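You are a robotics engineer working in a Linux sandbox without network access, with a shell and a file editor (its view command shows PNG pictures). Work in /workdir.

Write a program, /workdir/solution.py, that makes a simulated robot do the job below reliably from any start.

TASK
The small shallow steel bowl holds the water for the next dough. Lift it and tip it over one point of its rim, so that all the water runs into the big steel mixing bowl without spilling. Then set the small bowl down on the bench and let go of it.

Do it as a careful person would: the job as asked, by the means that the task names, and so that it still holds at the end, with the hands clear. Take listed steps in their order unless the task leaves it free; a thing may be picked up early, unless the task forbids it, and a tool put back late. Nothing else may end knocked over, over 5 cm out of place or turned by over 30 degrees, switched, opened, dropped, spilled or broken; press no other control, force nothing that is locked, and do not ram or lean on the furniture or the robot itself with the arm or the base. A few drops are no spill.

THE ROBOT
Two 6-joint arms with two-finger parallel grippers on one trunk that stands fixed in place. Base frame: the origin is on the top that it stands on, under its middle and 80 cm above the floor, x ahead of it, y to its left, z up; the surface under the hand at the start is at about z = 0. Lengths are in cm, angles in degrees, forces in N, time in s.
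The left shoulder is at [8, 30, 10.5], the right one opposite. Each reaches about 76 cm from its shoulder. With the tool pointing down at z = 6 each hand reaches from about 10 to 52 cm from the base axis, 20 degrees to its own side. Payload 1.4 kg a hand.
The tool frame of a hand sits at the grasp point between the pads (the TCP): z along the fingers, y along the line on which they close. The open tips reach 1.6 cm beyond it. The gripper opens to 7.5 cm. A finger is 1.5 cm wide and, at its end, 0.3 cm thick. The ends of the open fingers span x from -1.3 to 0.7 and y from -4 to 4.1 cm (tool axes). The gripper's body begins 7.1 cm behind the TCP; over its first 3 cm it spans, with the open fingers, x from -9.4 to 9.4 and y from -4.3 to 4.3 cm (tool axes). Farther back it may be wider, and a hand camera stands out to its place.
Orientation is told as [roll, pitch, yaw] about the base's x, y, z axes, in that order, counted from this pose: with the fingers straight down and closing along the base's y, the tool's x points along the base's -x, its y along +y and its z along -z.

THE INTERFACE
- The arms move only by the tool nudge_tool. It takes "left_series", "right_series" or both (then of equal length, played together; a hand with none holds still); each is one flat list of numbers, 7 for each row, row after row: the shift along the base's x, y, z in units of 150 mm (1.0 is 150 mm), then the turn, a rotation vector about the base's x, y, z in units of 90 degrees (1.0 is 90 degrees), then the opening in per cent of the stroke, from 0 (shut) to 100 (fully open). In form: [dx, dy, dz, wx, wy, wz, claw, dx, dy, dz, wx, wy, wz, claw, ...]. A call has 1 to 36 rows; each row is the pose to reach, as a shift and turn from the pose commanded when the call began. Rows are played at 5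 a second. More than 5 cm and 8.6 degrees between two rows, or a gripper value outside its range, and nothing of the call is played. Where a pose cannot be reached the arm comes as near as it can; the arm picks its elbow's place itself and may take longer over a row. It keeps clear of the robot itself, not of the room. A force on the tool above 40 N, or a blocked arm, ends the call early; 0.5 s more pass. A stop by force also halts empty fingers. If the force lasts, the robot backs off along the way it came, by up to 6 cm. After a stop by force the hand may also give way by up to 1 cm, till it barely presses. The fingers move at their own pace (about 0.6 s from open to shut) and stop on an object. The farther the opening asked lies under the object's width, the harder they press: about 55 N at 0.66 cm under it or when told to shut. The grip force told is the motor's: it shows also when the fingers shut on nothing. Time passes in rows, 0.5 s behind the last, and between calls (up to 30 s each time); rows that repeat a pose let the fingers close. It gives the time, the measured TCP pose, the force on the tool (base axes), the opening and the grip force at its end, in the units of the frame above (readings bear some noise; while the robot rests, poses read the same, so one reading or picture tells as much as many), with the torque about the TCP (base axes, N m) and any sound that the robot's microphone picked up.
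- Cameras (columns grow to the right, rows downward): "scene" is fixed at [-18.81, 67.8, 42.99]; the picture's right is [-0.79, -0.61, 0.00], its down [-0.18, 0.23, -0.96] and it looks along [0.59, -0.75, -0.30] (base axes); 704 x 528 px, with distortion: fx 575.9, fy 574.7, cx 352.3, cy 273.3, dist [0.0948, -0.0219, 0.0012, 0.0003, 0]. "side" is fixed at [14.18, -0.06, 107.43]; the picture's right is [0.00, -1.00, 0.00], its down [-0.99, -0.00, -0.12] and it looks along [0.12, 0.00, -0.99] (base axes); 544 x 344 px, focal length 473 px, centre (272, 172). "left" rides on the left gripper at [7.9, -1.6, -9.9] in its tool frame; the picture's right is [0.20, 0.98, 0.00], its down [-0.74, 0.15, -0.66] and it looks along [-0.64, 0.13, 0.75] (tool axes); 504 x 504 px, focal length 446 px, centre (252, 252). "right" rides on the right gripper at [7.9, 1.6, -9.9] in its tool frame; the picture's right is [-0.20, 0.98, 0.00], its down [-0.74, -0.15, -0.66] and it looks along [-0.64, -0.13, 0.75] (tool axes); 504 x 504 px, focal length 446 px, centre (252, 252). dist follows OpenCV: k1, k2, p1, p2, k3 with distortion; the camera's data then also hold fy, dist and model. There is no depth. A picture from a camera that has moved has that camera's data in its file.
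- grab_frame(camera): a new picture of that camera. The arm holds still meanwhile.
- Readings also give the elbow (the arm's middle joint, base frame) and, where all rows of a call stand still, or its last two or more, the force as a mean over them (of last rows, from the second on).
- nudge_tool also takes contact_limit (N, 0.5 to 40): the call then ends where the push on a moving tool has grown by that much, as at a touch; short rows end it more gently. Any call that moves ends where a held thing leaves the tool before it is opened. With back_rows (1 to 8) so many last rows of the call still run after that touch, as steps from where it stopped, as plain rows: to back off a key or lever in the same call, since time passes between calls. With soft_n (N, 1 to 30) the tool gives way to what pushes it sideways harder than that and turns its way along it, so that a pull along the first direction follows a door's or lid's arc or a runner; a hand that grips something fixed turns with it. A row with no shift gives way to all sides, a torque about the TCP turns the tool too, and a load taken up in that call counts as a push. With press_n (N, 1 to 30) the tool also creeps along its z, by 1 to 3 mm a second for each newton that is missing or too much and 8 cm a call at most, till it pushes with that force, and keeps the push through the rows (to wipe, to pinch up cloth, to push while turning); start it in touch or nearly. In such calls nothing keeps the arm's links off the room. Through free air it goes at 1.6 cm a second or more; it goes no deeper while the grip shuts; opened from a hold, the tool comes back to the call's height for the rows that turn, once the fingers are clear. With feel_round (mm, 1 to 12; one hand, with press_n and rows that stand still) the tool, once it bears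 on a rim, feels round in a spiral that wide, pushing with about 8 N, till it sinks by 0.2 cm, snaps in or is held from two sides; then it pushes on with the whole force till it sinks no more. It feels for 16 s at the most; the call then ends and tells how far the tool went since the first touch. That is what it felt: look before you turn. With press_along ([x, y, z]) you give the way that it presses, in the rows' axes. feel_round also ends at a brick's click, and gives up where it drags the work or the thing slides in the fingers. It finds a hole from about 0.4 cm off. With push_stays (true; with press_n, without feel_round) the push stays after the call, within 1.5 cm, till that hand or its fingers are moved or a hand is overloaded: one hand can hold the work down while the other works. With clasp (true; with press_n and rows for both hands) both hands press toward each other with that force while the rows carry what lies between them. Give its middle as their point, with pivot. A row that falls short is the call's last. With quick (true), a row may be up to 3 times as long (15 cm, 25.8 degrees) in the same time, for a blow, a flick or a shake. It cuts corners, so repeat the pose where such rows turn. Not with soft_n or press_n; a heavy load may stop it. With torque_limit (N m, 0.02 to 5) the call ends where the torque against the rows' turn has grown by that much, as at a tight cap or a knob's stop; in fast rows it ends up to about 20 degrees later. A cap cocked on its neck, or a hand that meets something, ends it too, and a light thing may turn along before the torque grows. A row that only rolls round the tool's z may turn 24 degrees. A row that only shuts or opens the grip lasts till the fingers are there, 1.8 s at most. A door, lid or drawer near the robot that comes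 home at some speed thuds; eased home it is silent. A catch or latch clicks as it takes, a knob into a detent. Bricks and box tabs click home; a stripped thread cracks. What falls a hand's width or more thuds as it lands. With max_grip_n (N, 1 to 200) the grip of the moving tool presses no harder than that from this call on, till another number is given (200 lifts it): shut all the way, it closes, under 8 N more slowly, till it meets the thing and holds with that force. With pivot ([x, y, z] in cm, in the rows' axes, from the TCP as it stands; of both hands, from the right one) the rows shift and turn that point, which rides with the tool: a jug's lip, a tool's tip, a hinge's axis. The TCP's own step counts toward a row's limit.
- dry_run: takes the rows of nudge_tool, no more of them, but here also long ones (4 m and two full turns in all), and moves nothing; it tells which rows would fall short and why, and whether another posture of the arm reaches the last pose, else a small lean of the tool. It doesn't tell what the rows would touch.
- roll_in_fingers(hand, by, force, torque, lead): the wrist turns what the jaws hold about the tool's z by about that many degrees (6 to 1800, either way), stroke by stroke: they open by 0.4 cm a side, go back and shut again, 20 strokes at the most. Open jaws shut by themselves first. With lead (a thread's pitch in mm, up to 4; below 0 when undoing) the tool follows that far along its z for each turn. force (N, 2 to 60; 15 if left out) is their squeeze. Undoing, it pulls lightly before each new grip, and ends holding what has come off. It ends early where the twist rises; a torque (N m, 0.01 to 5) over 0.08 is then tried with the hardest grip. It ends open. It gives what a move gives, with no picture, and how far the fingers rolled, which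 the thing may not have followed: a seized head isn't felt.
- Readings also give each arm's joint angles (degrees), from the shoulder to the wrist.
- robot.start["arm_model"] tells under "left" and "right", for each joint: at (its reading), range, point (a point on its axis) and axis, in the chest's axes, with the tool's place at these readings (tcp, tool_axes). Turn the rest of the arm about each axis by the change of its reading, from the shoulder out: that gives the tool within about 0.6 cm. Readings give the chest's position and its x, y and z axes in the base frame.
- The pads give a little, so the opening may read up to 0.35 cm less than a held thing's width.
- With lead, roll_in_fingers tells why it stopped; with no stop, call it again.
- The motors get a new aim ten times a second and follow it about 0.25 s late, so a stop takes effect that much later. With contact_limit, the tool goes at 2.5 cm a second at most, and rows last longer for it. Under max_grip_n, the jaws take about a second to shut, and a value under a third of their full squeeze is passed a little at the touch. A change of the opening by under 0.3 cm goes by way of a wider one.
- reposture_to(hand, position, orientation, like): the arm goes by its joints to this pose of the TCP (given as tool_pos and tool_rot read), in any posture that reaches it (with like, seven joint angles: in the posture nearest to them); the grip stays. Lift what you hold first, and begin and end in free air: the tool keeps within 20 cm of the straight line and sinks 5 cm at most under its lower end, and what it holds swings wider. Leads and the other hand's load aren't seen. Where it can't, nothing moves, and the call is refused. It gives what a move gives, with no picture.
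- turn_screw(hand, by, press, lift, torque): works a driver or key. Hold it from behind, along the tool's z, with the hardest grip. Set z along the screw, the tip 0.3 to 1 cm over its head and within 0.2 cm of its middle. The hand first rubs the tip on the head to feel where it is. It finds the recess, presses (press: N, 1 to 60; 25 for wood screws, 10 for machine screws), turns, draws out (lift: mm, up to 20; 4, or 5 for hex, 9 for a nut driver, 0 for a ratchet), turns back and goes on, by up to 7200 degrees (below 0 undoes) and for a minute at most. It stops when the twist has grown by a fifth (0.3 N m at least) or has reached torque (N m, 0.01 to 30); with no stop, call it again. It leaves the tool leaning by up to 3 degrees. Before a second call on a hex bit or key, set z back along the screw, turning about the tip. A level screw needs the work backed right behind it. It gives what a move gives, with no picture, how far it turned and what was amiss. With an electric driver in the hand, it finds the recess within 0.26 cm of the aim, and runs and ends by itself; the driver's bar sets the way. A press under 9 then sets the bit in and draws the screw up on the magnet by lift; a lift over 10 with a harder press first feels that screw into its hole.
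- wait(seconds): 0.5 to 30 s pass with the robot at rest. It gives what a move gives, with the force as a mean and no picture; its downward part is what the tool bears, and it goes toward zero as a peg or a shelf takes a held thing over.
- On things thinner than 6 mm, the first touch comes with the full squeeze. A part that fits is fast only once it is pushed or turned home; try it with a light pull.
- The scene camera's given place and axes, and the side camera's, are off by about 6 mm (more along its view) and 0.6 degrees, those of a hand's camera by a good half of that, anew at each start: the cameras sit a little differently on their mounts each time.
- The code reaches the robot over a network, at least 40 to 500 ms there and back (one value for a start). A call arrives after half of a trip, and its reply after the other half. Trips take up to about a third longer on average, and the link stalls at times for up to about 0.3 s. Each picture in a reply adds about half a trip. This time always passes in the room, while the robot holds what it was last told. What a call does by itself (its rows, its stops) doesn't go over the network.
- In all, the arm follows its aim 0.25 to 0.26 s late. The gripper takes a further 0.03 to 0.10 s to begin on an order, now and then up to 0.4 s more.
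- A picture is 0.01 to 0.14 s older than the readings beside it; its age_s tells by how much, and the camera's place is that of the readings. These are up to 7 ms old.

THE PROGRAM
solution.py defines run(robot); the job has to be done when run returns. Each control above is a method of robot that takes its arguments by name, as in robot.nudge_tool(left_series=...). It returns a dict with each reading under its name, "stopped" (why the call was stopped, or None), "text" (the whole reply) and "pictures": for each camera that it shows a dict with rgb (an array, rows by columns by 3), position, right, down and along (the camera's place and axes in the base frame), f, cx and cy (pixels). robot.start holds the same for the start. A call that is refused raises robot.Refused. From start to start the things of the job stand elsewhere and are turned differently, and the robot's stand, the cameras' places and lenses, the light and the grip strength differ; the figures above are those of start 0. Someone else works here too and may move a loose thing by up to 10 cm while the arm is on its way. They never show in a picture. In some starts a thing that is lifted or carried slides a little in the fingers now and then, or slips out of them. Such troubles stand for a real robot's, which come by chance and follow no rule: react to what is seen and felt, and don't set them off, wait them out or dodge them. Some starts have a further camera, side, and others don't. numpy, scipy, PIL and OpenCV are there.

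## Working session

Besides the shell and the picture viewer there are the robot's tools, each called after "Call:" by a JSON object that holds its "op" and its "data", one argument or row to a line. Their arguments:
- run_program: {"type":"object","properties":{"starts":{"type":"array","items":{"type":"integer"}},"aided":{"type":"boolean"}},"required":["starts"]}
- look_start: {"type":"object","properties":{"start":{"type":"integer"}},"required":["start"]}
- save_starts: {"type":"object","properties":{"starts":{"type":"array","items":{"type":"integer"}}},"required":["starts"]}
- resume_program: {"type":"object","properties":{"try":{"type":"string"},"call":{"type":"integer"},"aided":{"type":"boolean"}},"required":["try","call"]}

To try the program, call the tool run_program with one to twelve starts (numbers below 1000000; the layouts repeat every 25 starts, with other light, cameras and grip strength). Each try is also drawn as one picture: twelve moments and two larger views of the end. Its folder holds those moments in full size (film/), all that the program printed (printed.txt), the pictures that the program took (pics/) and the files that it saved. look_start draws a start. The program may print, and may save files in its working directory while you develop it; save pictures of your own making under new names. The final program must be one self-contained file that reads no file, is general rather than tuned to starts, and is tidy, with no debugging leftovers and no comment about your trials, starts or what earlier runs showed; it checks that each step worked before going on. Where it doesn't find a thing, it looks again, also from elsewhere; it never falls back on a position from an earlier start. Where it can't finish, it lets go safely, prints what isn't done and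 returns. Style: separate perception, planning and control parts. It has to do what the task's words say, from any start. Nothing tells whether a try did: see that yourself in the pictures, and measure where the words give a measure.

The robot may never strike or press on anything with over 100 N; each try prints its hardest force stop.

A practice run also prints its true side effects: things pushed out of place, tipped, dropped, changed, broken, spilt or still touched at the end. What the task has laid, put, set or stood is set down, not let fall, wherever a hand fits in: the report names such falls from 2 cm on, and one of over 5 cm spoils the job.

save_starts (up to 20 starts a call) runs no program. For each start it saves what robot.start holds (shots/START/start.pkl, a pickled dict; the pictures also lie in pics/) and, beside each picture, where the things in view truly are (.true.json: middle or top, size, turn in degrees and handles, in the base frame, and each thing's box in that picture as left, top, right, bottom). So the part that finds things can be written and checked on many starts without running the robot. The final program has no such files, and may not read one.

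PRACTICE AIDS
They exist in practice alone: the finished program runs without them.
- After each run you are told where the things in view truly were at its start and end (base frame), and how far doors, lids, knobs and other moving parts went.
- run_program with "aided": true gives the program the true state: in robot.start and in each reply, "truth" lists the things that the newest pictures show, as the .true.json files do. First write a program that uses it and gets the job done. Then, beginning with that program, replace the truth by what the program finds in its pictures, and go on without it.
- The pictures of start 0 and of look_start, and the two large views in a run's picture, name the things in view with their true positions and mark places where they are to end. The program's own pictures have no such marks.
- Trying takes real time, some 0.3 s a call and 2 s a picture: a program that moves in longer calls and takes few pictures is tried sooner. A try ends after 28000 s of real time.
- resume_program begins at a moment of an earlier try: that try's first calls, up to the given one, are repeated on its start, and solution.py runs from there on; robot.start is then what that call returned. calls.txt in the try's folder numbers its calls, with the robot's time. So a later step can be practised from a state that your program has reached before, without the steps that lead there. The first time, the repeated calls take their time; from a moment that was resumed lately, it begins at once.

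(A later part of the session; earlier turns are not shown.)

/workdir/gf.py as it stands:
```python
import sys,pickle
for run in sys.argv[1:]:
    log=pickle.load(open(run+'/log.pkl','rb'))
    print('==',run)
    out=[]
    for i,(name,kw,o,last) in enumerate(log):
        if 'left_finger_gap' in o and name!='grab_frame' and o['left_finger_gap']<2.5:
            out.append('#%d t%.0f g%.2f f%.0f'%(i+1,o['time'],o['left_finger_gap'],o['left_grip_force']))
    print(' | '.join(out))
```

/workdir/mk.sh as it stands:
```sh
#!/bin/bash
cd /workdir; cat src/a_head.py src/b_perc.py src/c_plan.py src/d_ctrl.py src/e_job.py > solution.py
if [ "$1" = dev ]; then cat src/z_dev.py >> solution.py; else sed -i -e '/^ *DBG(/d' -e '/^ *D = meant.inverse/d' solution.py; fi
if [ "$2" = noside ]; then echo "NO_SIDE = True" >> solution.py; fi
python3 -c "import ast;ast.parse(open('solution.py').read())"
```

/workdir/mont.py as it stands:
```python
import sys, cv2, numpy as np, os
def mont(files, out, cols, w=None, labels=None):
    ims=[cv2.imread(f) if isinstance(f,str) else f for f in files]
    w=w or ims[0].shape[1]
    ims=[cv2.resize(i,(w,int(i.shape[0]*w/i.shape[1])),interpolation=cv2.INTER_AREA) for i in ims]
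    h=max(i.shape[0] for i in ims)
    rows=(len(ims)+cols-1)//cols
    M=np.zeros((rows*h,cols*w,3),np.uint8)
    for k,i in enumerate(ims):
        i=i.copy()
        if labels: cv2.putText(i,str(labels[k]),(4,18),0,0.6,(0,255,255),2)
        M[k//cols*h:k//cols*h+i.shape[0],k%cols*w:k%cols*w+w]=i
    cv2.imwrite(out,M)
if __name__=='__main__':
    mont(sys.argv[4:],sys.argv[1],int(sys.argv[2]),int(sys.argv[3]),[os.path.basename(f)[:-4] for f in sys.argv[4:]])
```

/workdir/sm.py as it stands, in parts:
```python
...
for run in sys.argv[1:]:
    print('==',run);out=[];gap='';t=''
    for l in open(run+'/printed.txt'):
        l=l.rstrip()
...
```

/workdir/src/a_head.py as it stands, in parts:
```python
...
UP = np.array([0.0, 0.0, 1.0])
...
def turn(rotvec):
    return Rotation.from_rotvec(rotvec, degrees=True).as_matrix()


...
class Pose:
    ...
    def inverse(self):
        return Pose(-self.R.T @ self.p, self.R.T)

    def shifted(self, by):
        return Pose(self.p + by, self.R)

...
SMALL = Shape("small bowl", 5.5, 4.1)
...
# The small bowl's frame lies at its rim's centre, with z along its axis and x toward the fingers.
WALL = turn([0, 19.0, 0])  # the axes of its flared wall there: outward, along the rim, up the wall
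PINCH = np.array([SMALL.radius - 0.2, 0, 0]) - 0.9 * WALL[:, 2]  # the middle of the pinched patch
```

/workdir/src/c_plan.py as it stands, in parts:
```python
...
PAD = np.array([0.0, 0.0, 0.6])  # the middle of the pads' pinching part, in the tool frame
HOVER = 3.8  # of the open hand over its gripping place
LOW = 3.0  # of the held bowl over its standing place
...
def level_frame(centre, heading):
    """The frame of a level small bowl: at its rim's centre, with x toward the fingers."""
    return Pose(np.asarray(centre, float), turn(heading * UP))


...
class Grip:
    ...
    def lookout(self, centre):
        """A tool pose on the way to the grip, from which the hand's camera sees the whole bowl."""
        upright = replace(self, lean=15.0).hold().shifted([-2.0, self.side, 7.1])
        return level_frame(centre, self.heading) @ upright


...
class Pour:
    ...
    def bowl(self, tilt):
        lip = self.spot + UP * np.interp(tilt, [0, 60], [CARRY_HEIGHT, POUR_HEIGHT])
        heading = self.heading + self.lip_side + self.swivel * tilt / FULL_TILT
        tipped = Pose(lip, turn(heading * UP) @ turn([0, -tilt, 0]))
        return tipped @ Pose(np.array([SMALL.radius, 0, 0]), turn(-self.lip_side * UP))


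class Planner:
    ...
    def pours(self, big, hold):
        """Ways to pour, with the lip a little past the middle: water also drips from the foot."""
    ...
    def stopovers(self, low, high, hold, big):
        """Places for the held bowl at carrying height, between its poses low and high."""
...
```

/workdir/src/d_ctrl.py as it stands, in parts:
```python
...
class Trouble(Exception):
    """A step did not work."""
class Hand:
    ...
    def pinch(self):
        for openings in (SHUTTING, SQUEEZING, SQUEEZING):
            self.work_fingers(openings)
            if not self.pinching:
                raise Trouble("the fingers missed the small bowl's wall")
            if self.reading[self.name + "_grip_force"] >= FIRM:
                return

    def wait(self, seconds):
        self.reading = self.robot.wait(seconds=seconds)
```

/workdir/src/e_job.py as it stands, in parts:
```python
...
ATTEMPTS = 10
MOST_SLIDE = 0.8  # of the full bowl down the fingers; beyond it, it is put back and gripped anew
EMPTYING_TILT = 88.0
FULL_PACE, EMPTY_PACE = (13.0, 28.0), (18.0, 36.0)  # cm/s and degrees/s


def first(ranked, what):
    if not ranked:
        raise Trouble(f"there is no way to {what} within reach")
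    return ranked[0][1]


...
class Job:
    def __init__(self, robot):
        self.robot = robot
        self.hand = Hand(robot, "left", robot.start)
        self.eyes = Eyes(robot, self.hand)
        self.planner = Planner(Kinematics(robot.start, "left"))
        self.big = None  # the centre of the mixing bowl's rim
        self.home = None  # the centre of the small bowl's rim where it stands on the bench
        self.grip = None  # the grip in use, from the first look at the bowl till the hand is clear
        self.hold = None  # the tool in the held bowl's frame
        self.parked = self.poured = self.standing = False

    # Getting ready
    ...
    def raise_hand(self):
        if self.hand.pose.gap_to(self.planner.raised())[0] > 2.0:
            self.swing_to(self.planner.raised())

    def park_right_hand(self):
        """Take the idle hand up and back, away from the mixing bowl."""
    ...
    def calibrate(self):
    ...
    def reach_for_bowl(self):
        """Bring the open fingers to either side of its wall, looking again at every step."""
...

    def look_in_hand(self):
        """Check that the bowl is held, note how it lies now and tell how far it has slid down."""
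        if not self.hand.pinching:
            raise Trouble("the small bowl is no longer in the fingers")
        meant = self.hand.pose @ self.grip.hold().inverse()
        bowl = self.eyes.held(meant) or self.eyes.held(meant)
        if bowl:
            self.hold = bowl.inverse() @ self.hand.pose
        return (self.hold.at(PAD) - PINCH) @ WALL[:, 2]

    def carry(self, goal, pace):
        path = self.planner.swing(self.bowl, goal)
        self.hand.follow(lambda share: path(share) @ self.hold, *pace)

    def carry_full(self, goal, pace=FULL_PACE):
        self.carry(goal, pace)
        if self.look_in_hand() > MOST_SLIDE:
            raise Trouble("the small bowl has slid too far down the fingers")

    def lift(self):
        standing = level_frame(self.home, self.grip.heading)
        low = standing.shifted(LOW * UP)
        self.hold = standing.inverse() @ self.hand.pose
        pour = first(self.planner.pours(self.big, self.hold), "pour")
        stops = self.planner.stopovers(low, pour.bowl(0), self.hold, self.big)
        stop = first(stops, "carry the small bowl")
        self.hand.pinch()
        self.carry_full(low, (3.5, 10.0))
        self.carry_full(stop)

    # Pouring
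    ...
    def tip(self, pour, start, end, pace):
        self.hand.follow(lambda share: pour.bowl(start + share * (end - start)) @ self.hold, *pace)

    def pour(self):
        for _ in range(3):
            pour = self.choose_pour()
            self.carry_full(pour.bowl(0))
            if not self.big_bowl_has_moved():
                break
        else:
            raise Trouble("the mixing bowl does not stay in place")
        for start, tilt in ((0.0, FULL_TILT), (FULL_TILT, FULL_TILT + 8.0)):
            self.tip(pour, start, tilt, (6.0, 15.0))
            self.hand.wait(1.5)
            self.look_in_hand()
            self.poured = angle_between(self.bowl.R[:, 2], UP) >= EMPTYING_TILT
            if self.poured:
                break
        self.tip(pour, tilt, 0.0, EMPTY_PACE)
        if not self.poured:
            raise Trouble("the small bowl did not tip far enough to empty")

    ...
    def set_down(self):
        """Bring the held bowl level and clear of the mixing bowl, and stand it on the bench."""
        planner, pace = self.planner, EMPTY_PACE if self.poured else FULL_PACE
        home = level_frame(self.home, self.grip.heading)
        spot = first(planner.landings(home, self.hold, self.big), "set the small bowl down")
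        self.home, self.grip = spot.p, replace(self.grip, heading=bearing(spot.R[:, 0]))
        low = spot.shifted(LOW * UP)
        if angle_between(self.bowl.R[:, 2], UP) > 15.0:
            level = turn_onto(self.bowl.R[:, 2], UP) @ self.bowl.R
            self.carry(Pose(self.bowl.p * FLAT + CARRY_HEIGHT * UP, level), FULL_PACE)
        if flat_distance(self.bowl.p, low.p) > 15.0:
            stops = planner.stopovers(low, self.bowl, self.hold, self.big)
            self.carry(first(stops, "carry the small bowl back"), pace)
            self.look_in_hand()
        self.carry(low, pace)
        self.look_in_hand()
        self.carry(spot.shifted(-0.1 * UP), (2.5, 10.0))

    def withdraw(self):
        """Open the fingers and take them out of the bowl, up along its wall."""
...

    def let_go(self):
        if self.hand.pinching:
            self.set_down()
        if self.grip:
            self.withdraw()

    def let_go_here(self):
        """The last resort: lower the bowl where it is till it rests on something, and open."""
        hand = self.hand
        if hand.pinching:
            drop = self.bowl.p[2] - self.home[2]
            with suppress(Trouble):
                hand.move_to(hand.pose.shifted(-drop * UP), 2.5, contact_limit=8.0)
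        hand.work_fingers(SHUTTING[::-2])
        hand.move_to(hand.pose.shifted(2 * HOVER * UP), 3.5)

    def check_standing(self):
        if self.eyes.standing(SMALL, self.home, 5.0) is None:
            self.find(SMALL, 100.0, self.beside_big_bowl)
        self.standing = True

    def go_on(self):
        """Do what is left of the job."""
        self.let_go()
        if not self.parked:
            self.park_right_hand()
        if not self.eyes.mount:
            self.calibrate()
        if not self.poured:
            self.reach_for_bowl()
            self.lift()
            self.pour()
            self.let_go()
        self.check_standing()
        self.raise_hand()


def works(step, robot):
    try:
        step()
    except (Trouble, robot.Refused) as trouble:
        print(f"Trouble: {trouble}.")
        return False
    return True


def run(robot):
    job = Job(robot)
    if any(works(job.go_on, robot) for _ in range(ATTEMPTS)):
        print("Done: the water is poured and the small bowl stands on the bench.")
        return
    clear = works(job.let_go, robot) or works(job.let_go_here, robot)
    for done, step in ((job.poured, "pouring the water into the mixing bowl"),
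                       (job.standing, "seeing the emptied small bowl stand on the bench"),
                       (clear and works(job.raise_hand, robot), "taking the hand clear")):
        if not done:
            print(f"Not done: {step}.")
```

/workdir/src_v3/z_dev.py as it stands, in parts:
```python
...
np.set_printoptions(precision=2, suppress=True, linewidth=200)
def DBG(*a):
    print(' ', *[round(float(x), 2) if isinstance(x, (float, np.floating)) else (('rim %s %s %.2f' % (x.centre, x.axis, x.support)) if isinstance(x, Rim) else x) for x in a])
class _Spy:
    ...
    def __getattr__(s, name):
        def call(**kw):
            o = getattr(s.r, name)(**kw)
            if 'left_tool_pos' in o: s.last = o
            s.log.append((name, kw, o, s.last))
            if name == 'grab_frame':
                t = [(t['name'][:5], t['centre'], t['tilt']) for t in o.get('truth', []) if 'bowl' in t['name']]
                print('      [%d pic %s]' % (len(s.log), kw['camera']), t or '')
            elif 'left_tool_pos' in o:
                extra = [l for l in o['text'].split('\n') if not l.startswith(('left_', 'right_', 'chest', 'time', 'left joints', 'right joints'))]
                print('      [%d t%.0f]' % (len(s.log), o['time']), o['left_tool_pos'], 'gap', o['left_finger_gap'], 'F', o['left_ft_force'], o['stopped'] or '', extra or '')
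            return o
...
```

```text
      [26 t55] [21.02, -4.76, 21.15] gap 0.19 F [0.1, -1.6, 0.7]  
      [27 t59] [32.81, 30.16, 21.0] gap 0.19 F [-0.8, -0.9, -2.4]  
      [28 pic left] [('small', [35.6, 34.4, 18.2], 1), ('steel', [29.3, -0.8, 6.3], 0)]
  held 0.52 shift [ 0.12  0.   -0.79] rot [1.97 0.12 0.4 ]
      [29 t62] [33.44, 29.28, 7.73] gap 0.2 F [0.3, 1.3, 1.2]  
      [30 pic left] [('small', [34.9, 34.7, 4.5], 1), ('steel', [29.3, -0.8, 6.3], 0)]
  held 0.55 shift [ 0.13 -0.   -1.25] rot [ 2.5  -0.38  1.14]
      [31 t65] [33.69, 29.32, 5.22] gap 0.2 F [-0.2, 0.8, 3.0]  
      [32 t68] [33.68, 29.32, 5.1] gap 2.85 F [0.5, 0.6, -1.0]  
      [33 t71] [33.44, 28.05, 8.59] gap 2.85 F [1.2, 1.0, -0.6]  
      [34 t73] [33.24, 31.7, 11.17] gap 2.85 F [-2.6, 0.0, -2.4]  
      [35 pic left] [('small', [35.1, 34.8, 2.1], 0), ('steel', [29.3, -0.8, 6.3], 0)]
  standing small bowl rim [35.35 34.88  4.13] [0.01 0.   1.  ] 0.75
      [36 t76] [35.86, 30.1, 32.74] gap 2.85 F [-0.1, -0.7, -1.1]  
Done: the water is poured and the small bowl stands on the bench.
      [37 pic side] [('small', [35.1, 34.8, 2.1], 0), ('steel', [29.3, -0.8, 6.3], 0)]
      [38 pic scene] [('small', [35.1, 34.8, 2.1], 0), ('steel', [29.3, -0.8, 6.3], 0)]

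start 23: the program ran to its end; ended at 93 s after 39 calls; force stops 0; side effects: none; picture: runs/011_start23/film.png
truly, at the start (base frame, cm): small steel bowl middle [37.0, 39.0, 2.1], turned 100.0 degrees; steel mixing bowl middle [25.1, -3.0, 6.3], turned -154.0 degrees; open bag of flour middle [53.0, -33.0, 9.4], turned -98.0 degrees; sponge middle [21.0, -27.0, 1.6]; sunflower oil bottle middle [59.0, 45.0, 13.7], turned -80.0 degrees; lid middle [59.0, 45.0, 26.8], turned -80.0 degrees
truly, at the end (base frame, cm): small steel bowl middle [37.2, 39.2, 2.1], turned 98.0 degrees; steel mixing bowl middle [25.1, -3.0, 6.3], turned -154.0 degrees; open bag of flour middle [53.0, -33.0, 9.4], turned -98.0 degrees; sponge middle [21.0, -27.0, 1.6]; lid middle [59.0, 45.0, 26.8], turned -80.0 degrees; sunflower oil bottle middle [59.0, 45.0, 13.7], turned -80.0 degrees
34.04, 2.84] gap 0.43 F [-0.3, 0.3, -0.5]  
      [16 t40] [38.1, 34.01, 5.72] gap 0.43 F [-0.2, 0.9, -3.3]  
      [17 pic left] [('small', [37.1, 38.8, 5.0], 2), ('steel', [25.1, -3.0, 6.3], 0)]
  held 0.5 shift [ 0.04 -0.    0.03] rot [-0.13  2.16 -1.16]
      [18 t44] [36.11, 35.23, 20.26] gap 0.4 F [-1.5, -1.4, -3.8]  
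      [19 pic left] [('small', [38.4, 39.6, 19.8], 2), ('steel', [25.1, -3.0, 6.3], 0)]
  held 0.38 shift [-0.06 -0.    0.19] rot [-1.53  1.09  2.73]
  Pour(spot=array([26.05, -2.15,  0.  ]), heading=np.float64(-165.235263267991), swivel=np.float64(30.0), lip_side=np.float64(20.0))
      [21 t51] [16.65, -5.98, 20.15] gap 0.4 F [0.4, 2.7, -3.5]  
      [22 pic left] [('small', [20.8, -6.6, 19.2], 3), ('steel', [25.1, -3.0, 6.3], 0)]
  held 0.38 shift [-0.07 -0.    0.12] rot [ 0.03  1.17 -0.74]
      [23 pic side] [('small', [20.8, -6.6, 19.2], 3), ('steel', [25.1, -3.0, 6.3], 0)]
  survey side mixing bowl rim [24.98 -3.21 12.4 ] [-0.  0.  1.] 0.85
      [24 t61] [24.88, -0.32, 24.77] gap 0.35 F [0.2, -0.3, 0.1]  
      [25 t63] [24.88, -0.31, 24.76] gap 0.36 F [-0.5, -0.4, 0.6]  
      [26 pic left] [('small', [25.0, -3.0, 20.8], 95), ('steel', [25.1, -3.0, 6.3], 0)]
  held 0.46 shift [ 0.06 -0.    0.05] rot [-0.43  2.76 -1.39]
      [27 t68] [16.26, -6.33, 20.33] gap 0.36 F [0.2, -0.2, 0.0]  
      [28 t73] [38.03, 34.54, 20.08] gap 0.36 F [3.2, -1.0, 2.4]  
      [29 pic left] [('small', [38.7, 39.3, 19.5], 2), ('steel', [25.1, -3.0, 6.3], 0)]
  held 0.49 shift [ 0.05 -0.    0.01] rot [-0.25  2.83 -1.63]
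      [30 t76] [37.86, 34.38, 5.96] gap 0.36 F [-2.4, 1.5, -1.5]  
      [31 pic left] [('small', [36.9, 39.3, 5.1], 0), ('steel', [25.1, -3.0, 6.3], 0)]
  held 0.53 shift [ 0.07 -0.    0.04] rot [-0.19  2.81 -1.48]
      [32 t80] [38.27, 34.35, 2.87] gap 0.36 F [-0.7, -0.1, 2.4]  
      [33 t83] [38.42, 34.41, 2.85] gap 2.83 F [-0.3, -0.1, 0.5]  
      [34 t86] [38.78, 33.24, 6.2] gap 2.83 F [1.2, 1.0, -1.5]  
      [35 t88] [36.8, 35.82, 10.26] gap 2.83 F [-3.9, 0.4, -2.0]  
      [36 pic left] [('small', [37.2, 39.2, 2.1], 0), ('steel', [25.1, -3.0, 6.3], 0)]
  standing small bowl rim [37.14 39.54  3.51] [ 0.01 -0.01  1.  ] 0.76
      [37 t92] [35.75, 30.0, 32.91] gap 2.83 F [-0.2, 0.7, -3.2]  
Done: the water is poured and the small bowl stands on the bench.
      [38 pic side] [('small', [37.2, 39.2, 2.1], 0), ('steel', [25.1, -3.0, 6.3], 0)]
      [39 pic scene] [('small', [37.2, 39.2, 2.1], 0), ('steel', [25.1, -3.0, 6.3], 0)]

start 24: the program ran to its end; ended at 89 s after 39 calls; force stops 0; side effects: none; picture: runs/011_start24/film.png
truly, at the start (base frame, cm): small steel bowl middle [27.4, 24.3, 2.1], turned -25.0 degrees; steel mixing bowl middle [34.3, -2.4, 6.3], turned 86.0 degrees; sunflower oil bottle middle [54.0, 35.0, 13.7], turned -80.0 degrees; open bag of flour middle [48.0, -43.0, 9.4], turned -98.0 degrees; lid middle [54.0, 35.0, 26.8], turned -80.0 degrees; sponge middle [16.0, -37.0, 1.6]; bread bags box middle [36.0, 62.0, 12.0], turned -94.0 degrees; dial middle [14.0, 55.0, 4.8], turned to 0.0 degrees (shut 0.0, open 355.0)
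truly, at the end (base frame, cm): small steel bowl middle [27.7, 24.0, 2.1], turned -36.0 degrees; steel mixing bowl middle [34.3, -2.4, 6.3], turned 86.0 degrees; lid middle [54.0, 35.0, 26.8], turned -80.0 degrees; open bag of flour middle [48.0, -43.0, 9.4], turned -98.0 degrees; sponge middle [16.0, -37.0, 1.6]; sunflower oil bottle middle [54.0, 35.0, 13.7], turned -80.0 degrees; bread bags box middle [36.0, 62.0, 12.0], turned -94.0 degrees; dial middle [14.0, 55.0, 4.8], turned to 0.0 degrees (shut 0.0, open 355.0)
truly, parts that move: dial turns from 0 (shut) to 355 (open) degrees: 0 at the start, 0 to 0 on the way, 0 at the end
 24.44, 3.72] gap 0.48 F [-0.7, 0.1, 0.0]  
      [16 t39] [22.03, 24.64, 6.48] gap 0.42 F [0.8, 1.2, -2.9]  
      [17 pic left] [('small', [26.9, 24.0, 4.4], 3), ('steel', [34.3, -2.4, 6.3], 0)]
  held 0.52 shift [ 0.09 -0.   -0.11] rot [ 3.12  1.09 -0.89]
      [18 t43] [26.7, 20.35, 20.39] gap 0.42 F [0.5, 1.2, -2.9]  
      [19 pic left] [('small', [30.8, 23.5, 18.0], 4), ('steel', [34.3, -2.4, 6.3], 0)]
  held 0.38 shift [-0.03 -0.   -0.12] rot [ 3.29  0.41 -0.93]
  Pour(spot=array([35.38, -1.51,  0.  ]), heading=np.float64(-168.9628561889219), swivel=np.float64(60.0), lip_side=np.float64(20.0))
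      [21 t48] [25.54, -5.04, 20.51] gap 0.4 F [-0.8, 2.9, -3.0]  
      [22 pic left] [('small', [30.8, -3.2, 17.8], 4), ('steel', [34.3, -2.4, 6.3], 0)]
  held 0.36 shift [ 0.   -0.   -0.05] rot [ 4.35  0.02 -1.12]
      [23 pic side] [('small', [30.8, -3.2, 17.8], 4), ('steel', [34.3, -2.4, 6.3], 0)]
  survey side mixing bowl rim [34.45 -2.67 12.78] [ 0. -0.  1.] 0.87
      [24 t57] [33.49, -0.01, 24.35] gap 0.34 F [2.1, -1.9, 0.4]  
      [25 t59] [33.49, -0.0, 24.34] gap 0.39 F [1.3, -1.5, -1.0]  
      [26 pic left] [('small', [35.3, -1.3, 18.3], 92), ('steel', [34.3, -2.4, 6.3], 0)]
  held 0.45 shift [ 0.07 -0.   -0.17] rot [ 3.71  2.   -1.1 ]
      [27 t65] [25.51, -5.06, 20.65] gap 0.39 F [1.1, -3.9, 2.4]  
      [28 t68] [26.73, 20.31, 20.57] gap 0.31 F [1.0, -1.4, 2.0]  
      [29 pic left] [('small', [30.8, 23.3, 18.1], 3), ('steel', [34.3, -2.4, 6.3], 0)]
  held 0.51 shift [ 0.1  -0.   -0.19] rot [ 3.31  1.66 -1.39]
      [30 t72] [22.4, 24.78, 6.97] gap 0.31 F [-0.3, -1.2, 0.0]  
      [31 pic left] [('small', [27.3, 24.4, 4.7], 1), ('steel', [34.3, -2.4, 6.3], 0)]
  held 0.52 shift [ 0.11 -0.   -0.17] rot [ 3.47  1.59 -1.39]
      [32 t75] [22.77, 24.4, 4.09] gap 0.31 F [-0.2, -1.0, 4.7]  
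      [33 t79] [22.68, 24.34, 3.97] gap 2.85 F [0.1, -0.7, -0.4]  
      [34 t82] [21.38, 24.27, 7.56] gap 2.85 F [0.5, 0.8, -2.0]  
      [35 t84] [24.52, 25.36, 10.93] gap 2.85 F [0.1, 0.7, 0.2]  
      [36 pic left] [('small', [27.7, 24.0, 2.1], 0), ('steel', [34.3, -2.4, 6.3], 0)]
  standing small bowl rim [28.11 23.64  4.52] [-0.01  0.01  1.  ] 0.78
      [37 t88] [35.87, 29.99, 32.96] gap 2.85 F [-2.0, -0.2, -3.5]  
Done: the water is poured and the small bowl stands on the bench.
      [38 pic side] [('small', [27.7, 24.0, 2.1], 0), ('steel', [34.3, -2.4, 6.3], 0)]
      [39 pic scene] [('small', [27.7, 24.0, 2.1], 0), ('steel', [34.3, -2.4, 6.3], 0)]
```

```bash
cd /workdir; cat endv.py; python3 endv.py runs/011*
```

```text
import sys,glob,cv2,numpy as np,os
from mont import mont
# end-of-run check: last overhead picture, and the last hand picture of the standing bowl
ims=[];lab=[]
for run in sys.argv[1:]:
    side=sorted(glob.glob(run+'/pics/*_side.png'));left=sorted(glob.glob(run+'/pics/*_left.png'))
    a=cv2.imread(side[-1])[20:260,90:400];a=cv2.resize(a,(651,504),interpolation=cv2.INTER_CUBIC)
    im=np.hstack([a,cv2.imread(left[-1])])
    im=(255*(im/255.)**0.75).astype(np.uint8)
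    ims.append(im);lab.append(os.path.basename(run))
mont(ims,'v/a.png',2,950,labels=lab)
```

View /workdir/v/a.png

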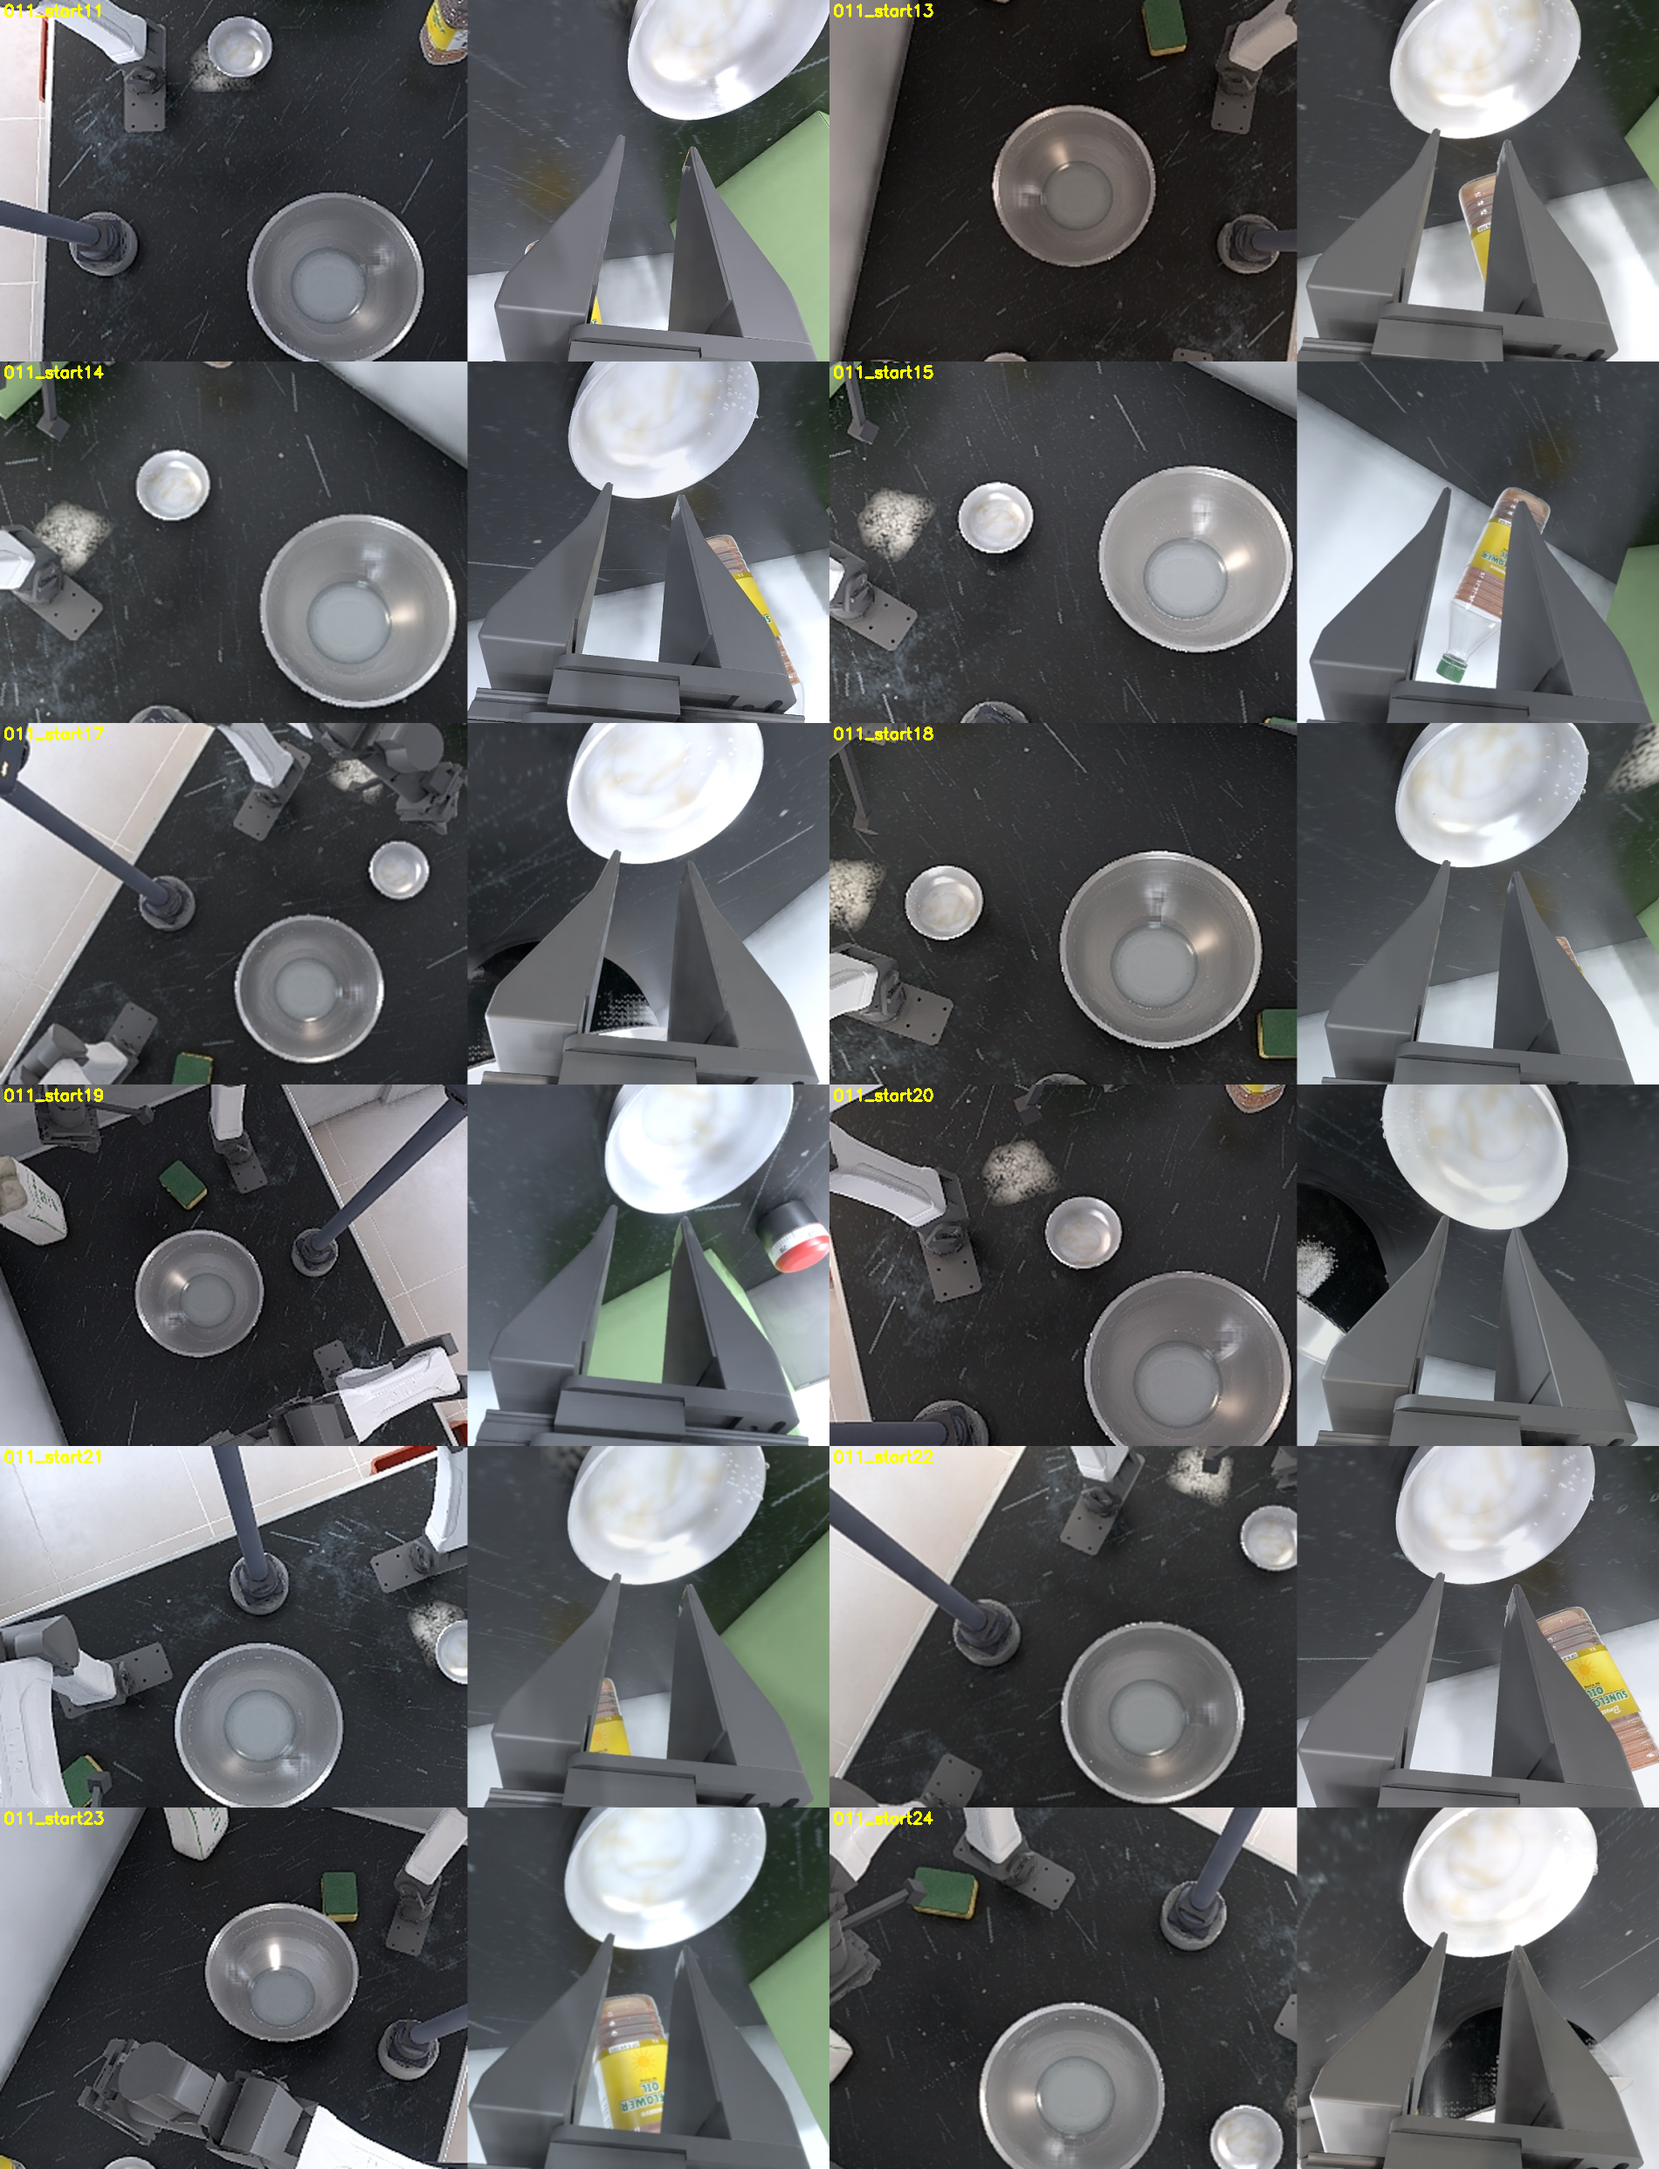

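```bash
cd /workdir; python3 sm.py runs/011_start{14,15,17,20,23} | cut -c1-900; python3 gf.py runs/011* | cut -c1-90
```

```text
== runs/011_start14
sursidmix:1.00(-0.3,-0.2) sursidsma:1.00(-0.4,-0.7) G(-1,30) stasmabow:0.72(-0.2,0.0) nea:0.64 nea:0.58 nea:0.58 [#18 t36 g0.4 s0.55 dn-0.2 pv-1 sg-0 T1] [#20 t41 g0.32 s0.57 dn0.7 pv0 sg-1 T1] [#23 t47 g0.32 s0.5 dn0.8 pv0 sg-1 T3] sursidmix:0.76(-0.2,-0.2) [#27 t59 g0.23 s0.55 dn0.8 pv1 sg0 T98] [#30 t68 g0.2 s0.64 dn1.2 pv3 sg-0 T1] [#32 t73 g0.2 s0.63 dn1.2 pv3 sg-0 T0] stasmabow:0.74(-0.0,0.2) 
 Done: the water is poured and the small bowl stands on the bench. @89

== runs/011_start15
sursidmix:1.00(-0.3,0.6) sursidsma:1.00(-0.6,0.2) G(1,30) stasmabow:0.57(0.8,-0.8) nea:0.47 nea:0.48 nea:0.53 nea:0.56 [#21 t41 g0.46 s0.49 dn-0.1 pv2 sg0 T1] [#23 t45 g0.46 s0.39 dn-0.1 pv2 sg0 T2] [#26 t49 g0.48 s0.4 dn-0.0 pv2 sg0 T2] sursidmix:0.89(-0.3,0.6) [#30 t61 g0.42 s0.4 dn-0.1 pv2 sg0 T101] 
 Trouble: the small bowl is no longer in the fingers. @69
 stasmabow:0.04(6.1,4.2) sursidsma:1.00(-0.5,0.3) 
 Done: the water is poured and the small bowl stands on the bench. @76

== runs/011_start17
sursidmix:1.00(0.6,-0.2) sursidsma:1.00(0.6,-0.5) G(-1,30) stasmabow:0.72(0.4,-0.2) nea:0.63 nea:0.56 nea:0.53 nea:0.55 [#20 t41 g0.28 s0.44 dn-0.1 pv-1 sg0 T1] [#22 t45 g0.28 s0.42 dn-0.1 pv-2 sg0 T1] [#25 t51 g0.27 s0.37 dn-0.1 pv3 sg-1 T3] sursidmix:0.85(0.6,-0.2) [#29 t63 g0.22 s0.5 dn0.7 pv1 sg0 T96] [#32 t73 g0.2 s0.51 dn1.0 pv-1 sg-0 T2] [#34 t76 g0.2 s0.5 dn1.0 pv-1 sg-0 T0] stasmabow:0.74(0.2,-0.2) 
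 Done: the water is poured and the small bowl stands on the bench. @94

== runs/011_start20
sursidmix:1.00(0.0,0.4) sursidsma:1.00(-0.1,0.2) G(1,30) stasmabow:0.74(0.2,-0.2) nea:0.56 nea:0.57 nea:0.57 [#18 t40 g0.49 s0.51 dn-0.2 pv2 sg1 T2] [#20 t44 g0.49 s0.44 dn-0.2 pv2 sg1 T2] [#23 t50 g0.49 s0.51 dn-0.2 pv2 sg1 T3] sursidmix:0.95(0.0,0.4) [#27 t62 g0.42 s0.49 dn-0.2 pv2 sg1 T101] [#30 t72 g0.4 s0.39 dn-0.2 pv-1 sg1 T4] [#32 t76 g0.4 s0.5 dn-0.3 pv-1 sg1 T0] stasmabow:0.73(0.1,-0.0) 
 Done: the water is poured and the small bowl stands on the bench. @94

== runs/011_start23
sursidmix:1.00(-0.1,-0.2) sursidsma:1.00(-0.2,-0.4) G(-1,30) stasmabow:0.72(-0.2,0.3) nea:0.62 nea:0.56 [#17 t40 g0.43 s0.5 dn-0.0 pv-0 sg2 T2] [#19 t44 g0.4 s0.38 dn-0.2 pv-2 sg1 T2] [#22 t51 g0.4 s0.38 dn-0.1 pv0 sg1 T3] sursidmix:0.85(-0.1,-0.2) [#26 t63 g0.36 s0.46 dn-0.1 pv-0 sg3 T95] [#29 t73 g0.36 s0.49 dn-0.0 pv-0 sg3 T2] [#31 t76 g0.36 s0.53 dn-0.0 pv-0 sg3 T0] stasmabow:0.76(-0.1,0.3) 
 Done: the water is poured and the small bowl stands on the bench. @92

== runs/011_start11
#16 t34 g0.30 f57 | #17 t37 g0.30 f57 | #19 t41 g0.29 f57 | #22 t48 g0.29 f57 | #25 t58 g0
== runs/011_start13
#14 t28 g0.42 f51 | #15 t30 g0.37 f51 | #17 t33 g0.33 f51 | #20 t39 g0.31 f50 | #23 t48 g0
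== runs/011_start14
#16 t34 g0.40 f55 | #17 t36 g0.40 f56 | #19 t41 g0.32 f56 | #22 t47 g0.32 f56 | #25 t57 g0
== runs/011_start15
#18 t37 g0.54 f11 | #19 t39 g0.46 f53 | #20 t41 g0.46 f53 | #22 t45 g0.46 f53 | #25 t49 g0
== runs/011_start17
#18 t38 g0.28 f53 | #19 t41 g0.28 f53 | #21 t45 g0.28 f53 | #24 t51 g0.27 f53 | #27 t61 g0
== runs/011_start18
#14 t31 g0.36 f53 | #15 t33 g0.36 f53 | #17 t37 g0.37 f53 | #20 t42 g0.36 f53 | #23 t52 g0
== runs/011_start19
#17 t33 g0.45 f60 | #18 t36 g0.40 f60 | #20 t39 g0.31 f60 | #23 t46 g0.31 f60 | #26 t55 g0
== runs/011_start20
#16 t37 g0.50 f50 | #17 t40 g0.49 f49 | #19 t44 g0.49 f50 | #22 t50 g0.49 f50 | #25 t60 g0
== runs/011_start21
#16 t30 g0.44 f51 | #17 t32 g0.44 f51 | #19 t36 g0.44 f51 | #22 t41 g0.34 f51 | #25 t50 g0
== runs/011_start22
#14 t28 g0.32 f56 | #15 t30 g0.32 f56 | #17 t33 g0.31 f55 | #20 t39 g0.26 f56 | #23 t48 g0
== runs/011_start23
#14 t36 g0.49 f10 | #15 t38 g0.43 f60 | #16 t40 g0.43 f60 | #18 t44 g0.40 f60 | #21 t51 g0
== runs/011_start24
#14 t35 g0.51 f10 | #15 t37 g0.48 f50 | #16 t39 g0.42 f50 | #18 t43 g0.42 f50 | #21 t48 g0
```

```bash
cd /workdir; python3 - <<'E'
def sub(f,a,b):
    s=open(f).read(); assert a in s,(f,a); open(f,'w').write(s.replace(a,b))
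sub('src/a_head.py','turn([0, 19.0, 0])','turn([0, 20.0, 0])')
sub('src/a_head.py','- 0.9 * WALL','- 1.1 * WALL')
sub('src/c_plan.py','HOVER = 3.8','HOVER = 4.0')
sub('src/c_plan.py','[-2.0, self.side, 7.1]','[-1.9, self.side, 7.3]')
J='src/e_job.py'
sub(J,'MOST_SLIDE = 0.8','MOST_SLIDE = 0.9')
sub(J,'''        self.hold = None  # the tool in the held bowl's frame
        self.parked = self.poured = self.standing = False
''','''        self.hold = None  # the tool in the bowl's frame, from the pinch till the fingers open
        self.parked = self.poured = self.placed = self.dropped_full = False
''')
sub(J,'''    def carry_full(self, goal, pace=FULL_PACE):
        self.carry(goal, pace)
        if self.look_in_hand() > MOST_SLIDE:
            raise Trouble("the small bowl has slid too far down the fingers")

    def lift(self):
        standing = level_frame(self.home, self.grip.heading)
        low = standing.shifted(LOW * UP)
        self.hold = standing.inverse() @ self.hand.pose
        pour = first(self.planner.pours(self.big, self.hold), "pour")
        stops = self.planner.stopovers(low, pour.bowl(0), self.hold, self.big)
        stop = first(stops, "carry the small bowl")
        self.hand.pinch()
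        self.carry_full(low, (3.5, 10.0))
        self.carry_full(stop)
''','''    def carry_checked(self, goal, pace=FULL_PACE):
        self.carry(goal, pace)
        if self.look_in_hand() > MOST_SLIDE:
            raise Trouble("the small bowl has slid too far down the fingers")

    def lift(self):
        """Pinch the bowl and lift it: to carrying height if it is full, else just off the bench."""
        standing = level_frame(self.home, self.grip.heading)
        low, hold = standing.shifted(LOW * UP), standing.inverse() @ self.hand.pose
        pour = first(self.planner.pours(self.big, hold), "pour")
        stop = first(self.planner.stopovers(low, pour.bowl(0), hold, self.big), "carry the bowl")
        self.hand.pinch()
        self.hold = hold
        self.carry_checked(low, LOW_PACE)
        if not self.poured:
            self.carry_checked(stop)
''')
sub(J,'self.carry_full(pour.bowl(0))','self.carry_checked(pour.bowl(0))')
sub(J,'''FULL_PACE, EMPTY_PACE = (13.0, 28.0), (18.0, 36.0)  # cm/s and degrees/s
''','''
# Top speeds, in cm/s and degrees/s.
LOW_PACE, POUR_PACE, FULL_PACE, EMPTY_PACE = (3.0, 10.0), (7.0, 19.0), (13.0, 28.0), (18.0, 36.0)
''')
sub(J,'self.tip(pour, start, tilt, (6.0, 15.0))\n            self.hand.wait(1.5)','self.tip(pour, start, tilt, POUR_PACE)\n            self.hand.wait(1.2)')
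sub(J,'''        self.carry(spot.shifted(-0.1 * UP), (2.5, 10.0))
''','''        self.carry(spot.shifted(-0.1 * UP), LOW_PACE)
        self.check_held()
''')
sub(J,'''    def look_in_hand(self):
        """Check that the bowl is held, note how it lies now and tell how far it has slid down."""
        if not self.hand.pinching:
            raise Trouble("the small bowl is no longer in the fingers")
''','''    def check_held(self):
        if not self.hand.pinching:
            raise Trouble("the small bowl is no longer in the fingers")

    def look_in_hand(self):
        """Note how the bowl lies in the fingers now, and tell how far it has slid down."""
        self.check_held()
''')
s=open(J).read()
a=s.index('    def let_go(self):'); b=s.index('    def let_go_here')
s=s[:a]+'''    def let_go(self):
        """Set the bowl down if it is held, and take the fingers clear of it."""
        held = self.hand.pinching
        if held:
            self.set_down()
        elif self.hold and not self.poured:
            self.dropped_full = True
        self.hold = None
        if self.grip:
            self.withdraw()
        if held and self.poured:
            if self.eyes.standing(SMALL, self.home, 5.0) is None:
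                raise Trouble("the small bowl does not stand where it was set down")
            self.placed = True

'''+s[b:]
a=s.index('    def check_standing(self):')
s=s[:a]+'''    def go_on(self):
        """Do what is left of the job. An empty bowl that has slipped is taken and set down anew."""
        self.let_go()
        if not self.parked:
            self.park_right_hand()
        if not self.eyes.mount:
            self.calibrate()
        if not self.placed:
            self.reach_for_bowl()
            self.lift()
            if not self.poured:
                self.pour()
            self.let_go()
        self.raise_hand()


def works(step, robot):
    try:
        step()
    except (Trouble, robot.Refused) as trouble:
        print(f"Trouble: {trouble}.")
        return False
    return True


def run(robot):
    job = Job(robot)
    clear = any(works(job.go_on, robot) for _ in range(ATTEMPTS))
    if not clear:
        free = works(job.let_go, robot) or works(job.let_go_here, robot)
        clear = free and works(job.raise_hand, robot)
    steps = {"pouring the water into the mixing bowl": job.poured,
             "keeping all the water: the full bowl left the fingers": not job.dropped_full,
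             "setting the emptied small bowl down on the bench": job.placed,
             "taking the hand clear": clear}
    left = [step for step, done in steps.items() if not done]
    print(f"Not done: {'; '.join(left)}." if left else "Done: poured, set down and let go.")
'''
open(J,'w').write(s)
Z='src/z_dev.py'
sub(Z,"def DBG(*a):\n    print(","_dbg = open('dbg.txt', 'w'); _print = print\ndef dprint(*a): _print(*a, file=_dbg, flush=True)\ndef print(*a): _print(*a); dprint(*a)\ndef DBG(*a):\n    dprint(")
sub(Z,"print('      [%d pic","dprint('      [%d pic")
sub(Z,"print('      [%d t%","dprint('      [%d t%")
sub('sm.py',"run+'/printed.txt'","run+'/dbg.txt'")
sub('sm.py',"print('==',run);out=[]","print('==',run);tr={};out=[]")
E
./mk.sh dev; grep -n "hold" src/e_job.py | head -40
```

```text
32:        self.hold = None  # the tool in the bowl's frame, from the pinch till the fingers open
117:        return self.hand.pose @ self.hold.inverse()
126:        meant = self.hand.pose @ self.grip.hold().inverse()
129:            self.hold = bowl.inverse() @ self.hand.pose
130:        return (self.hold.at(PAD) - PINCH) @ WALL[:, 2]
134:        self.hand.follow(lambda share: path(share) @ self.hold, *pace)
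144:        low, hold = standing.shifted(LOW * UP), standing.inverse() @ self.hand.pose
145:        pour = first(self.planner.pours(self.big, hold), "pour")
146:        stop = first(self.planner.stopovers(low, pour.bowl(0), hold, self.big), "carry the bowl")
148:        self.hold = hold
168:        for _, pour in self.planner.pours(self.big, self.hold)[:12]:
170:            if self.hand.reaches([bowl @ self.hold for bowl in way]):
177:        self.hand.follow(lambda share: pour.bowl(start + share * (end - start)) @ self.hold, *pace)
204:        spot = first(planner.landings(home, self.hold, self.big), "set the small bowl down")
211:            stops = planner.stopovers(low, self.bowl, self.hold, self.big)
239:        elif self.hold and not self.poured:
241:        self.hold = None
```

```bash
cd /workdir; python3 - <<'E'
def sub(f,a,b):
    s=open(f).read(); assert a in s,(f,a); open(f,'w').write(s.replace(a,b))
J='src/e_job.py'
sub(J,'''        held = self.hand.pinching
        if held:''','''        held = self.hold and self.hand.pinching
        if held:''')
sub(J,'''        if hand.pinching:
            drop''','''        if self.hold and hand.pinching:
            drop''')
E
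./mk.sh dev noside
```

```text
(no output)
```

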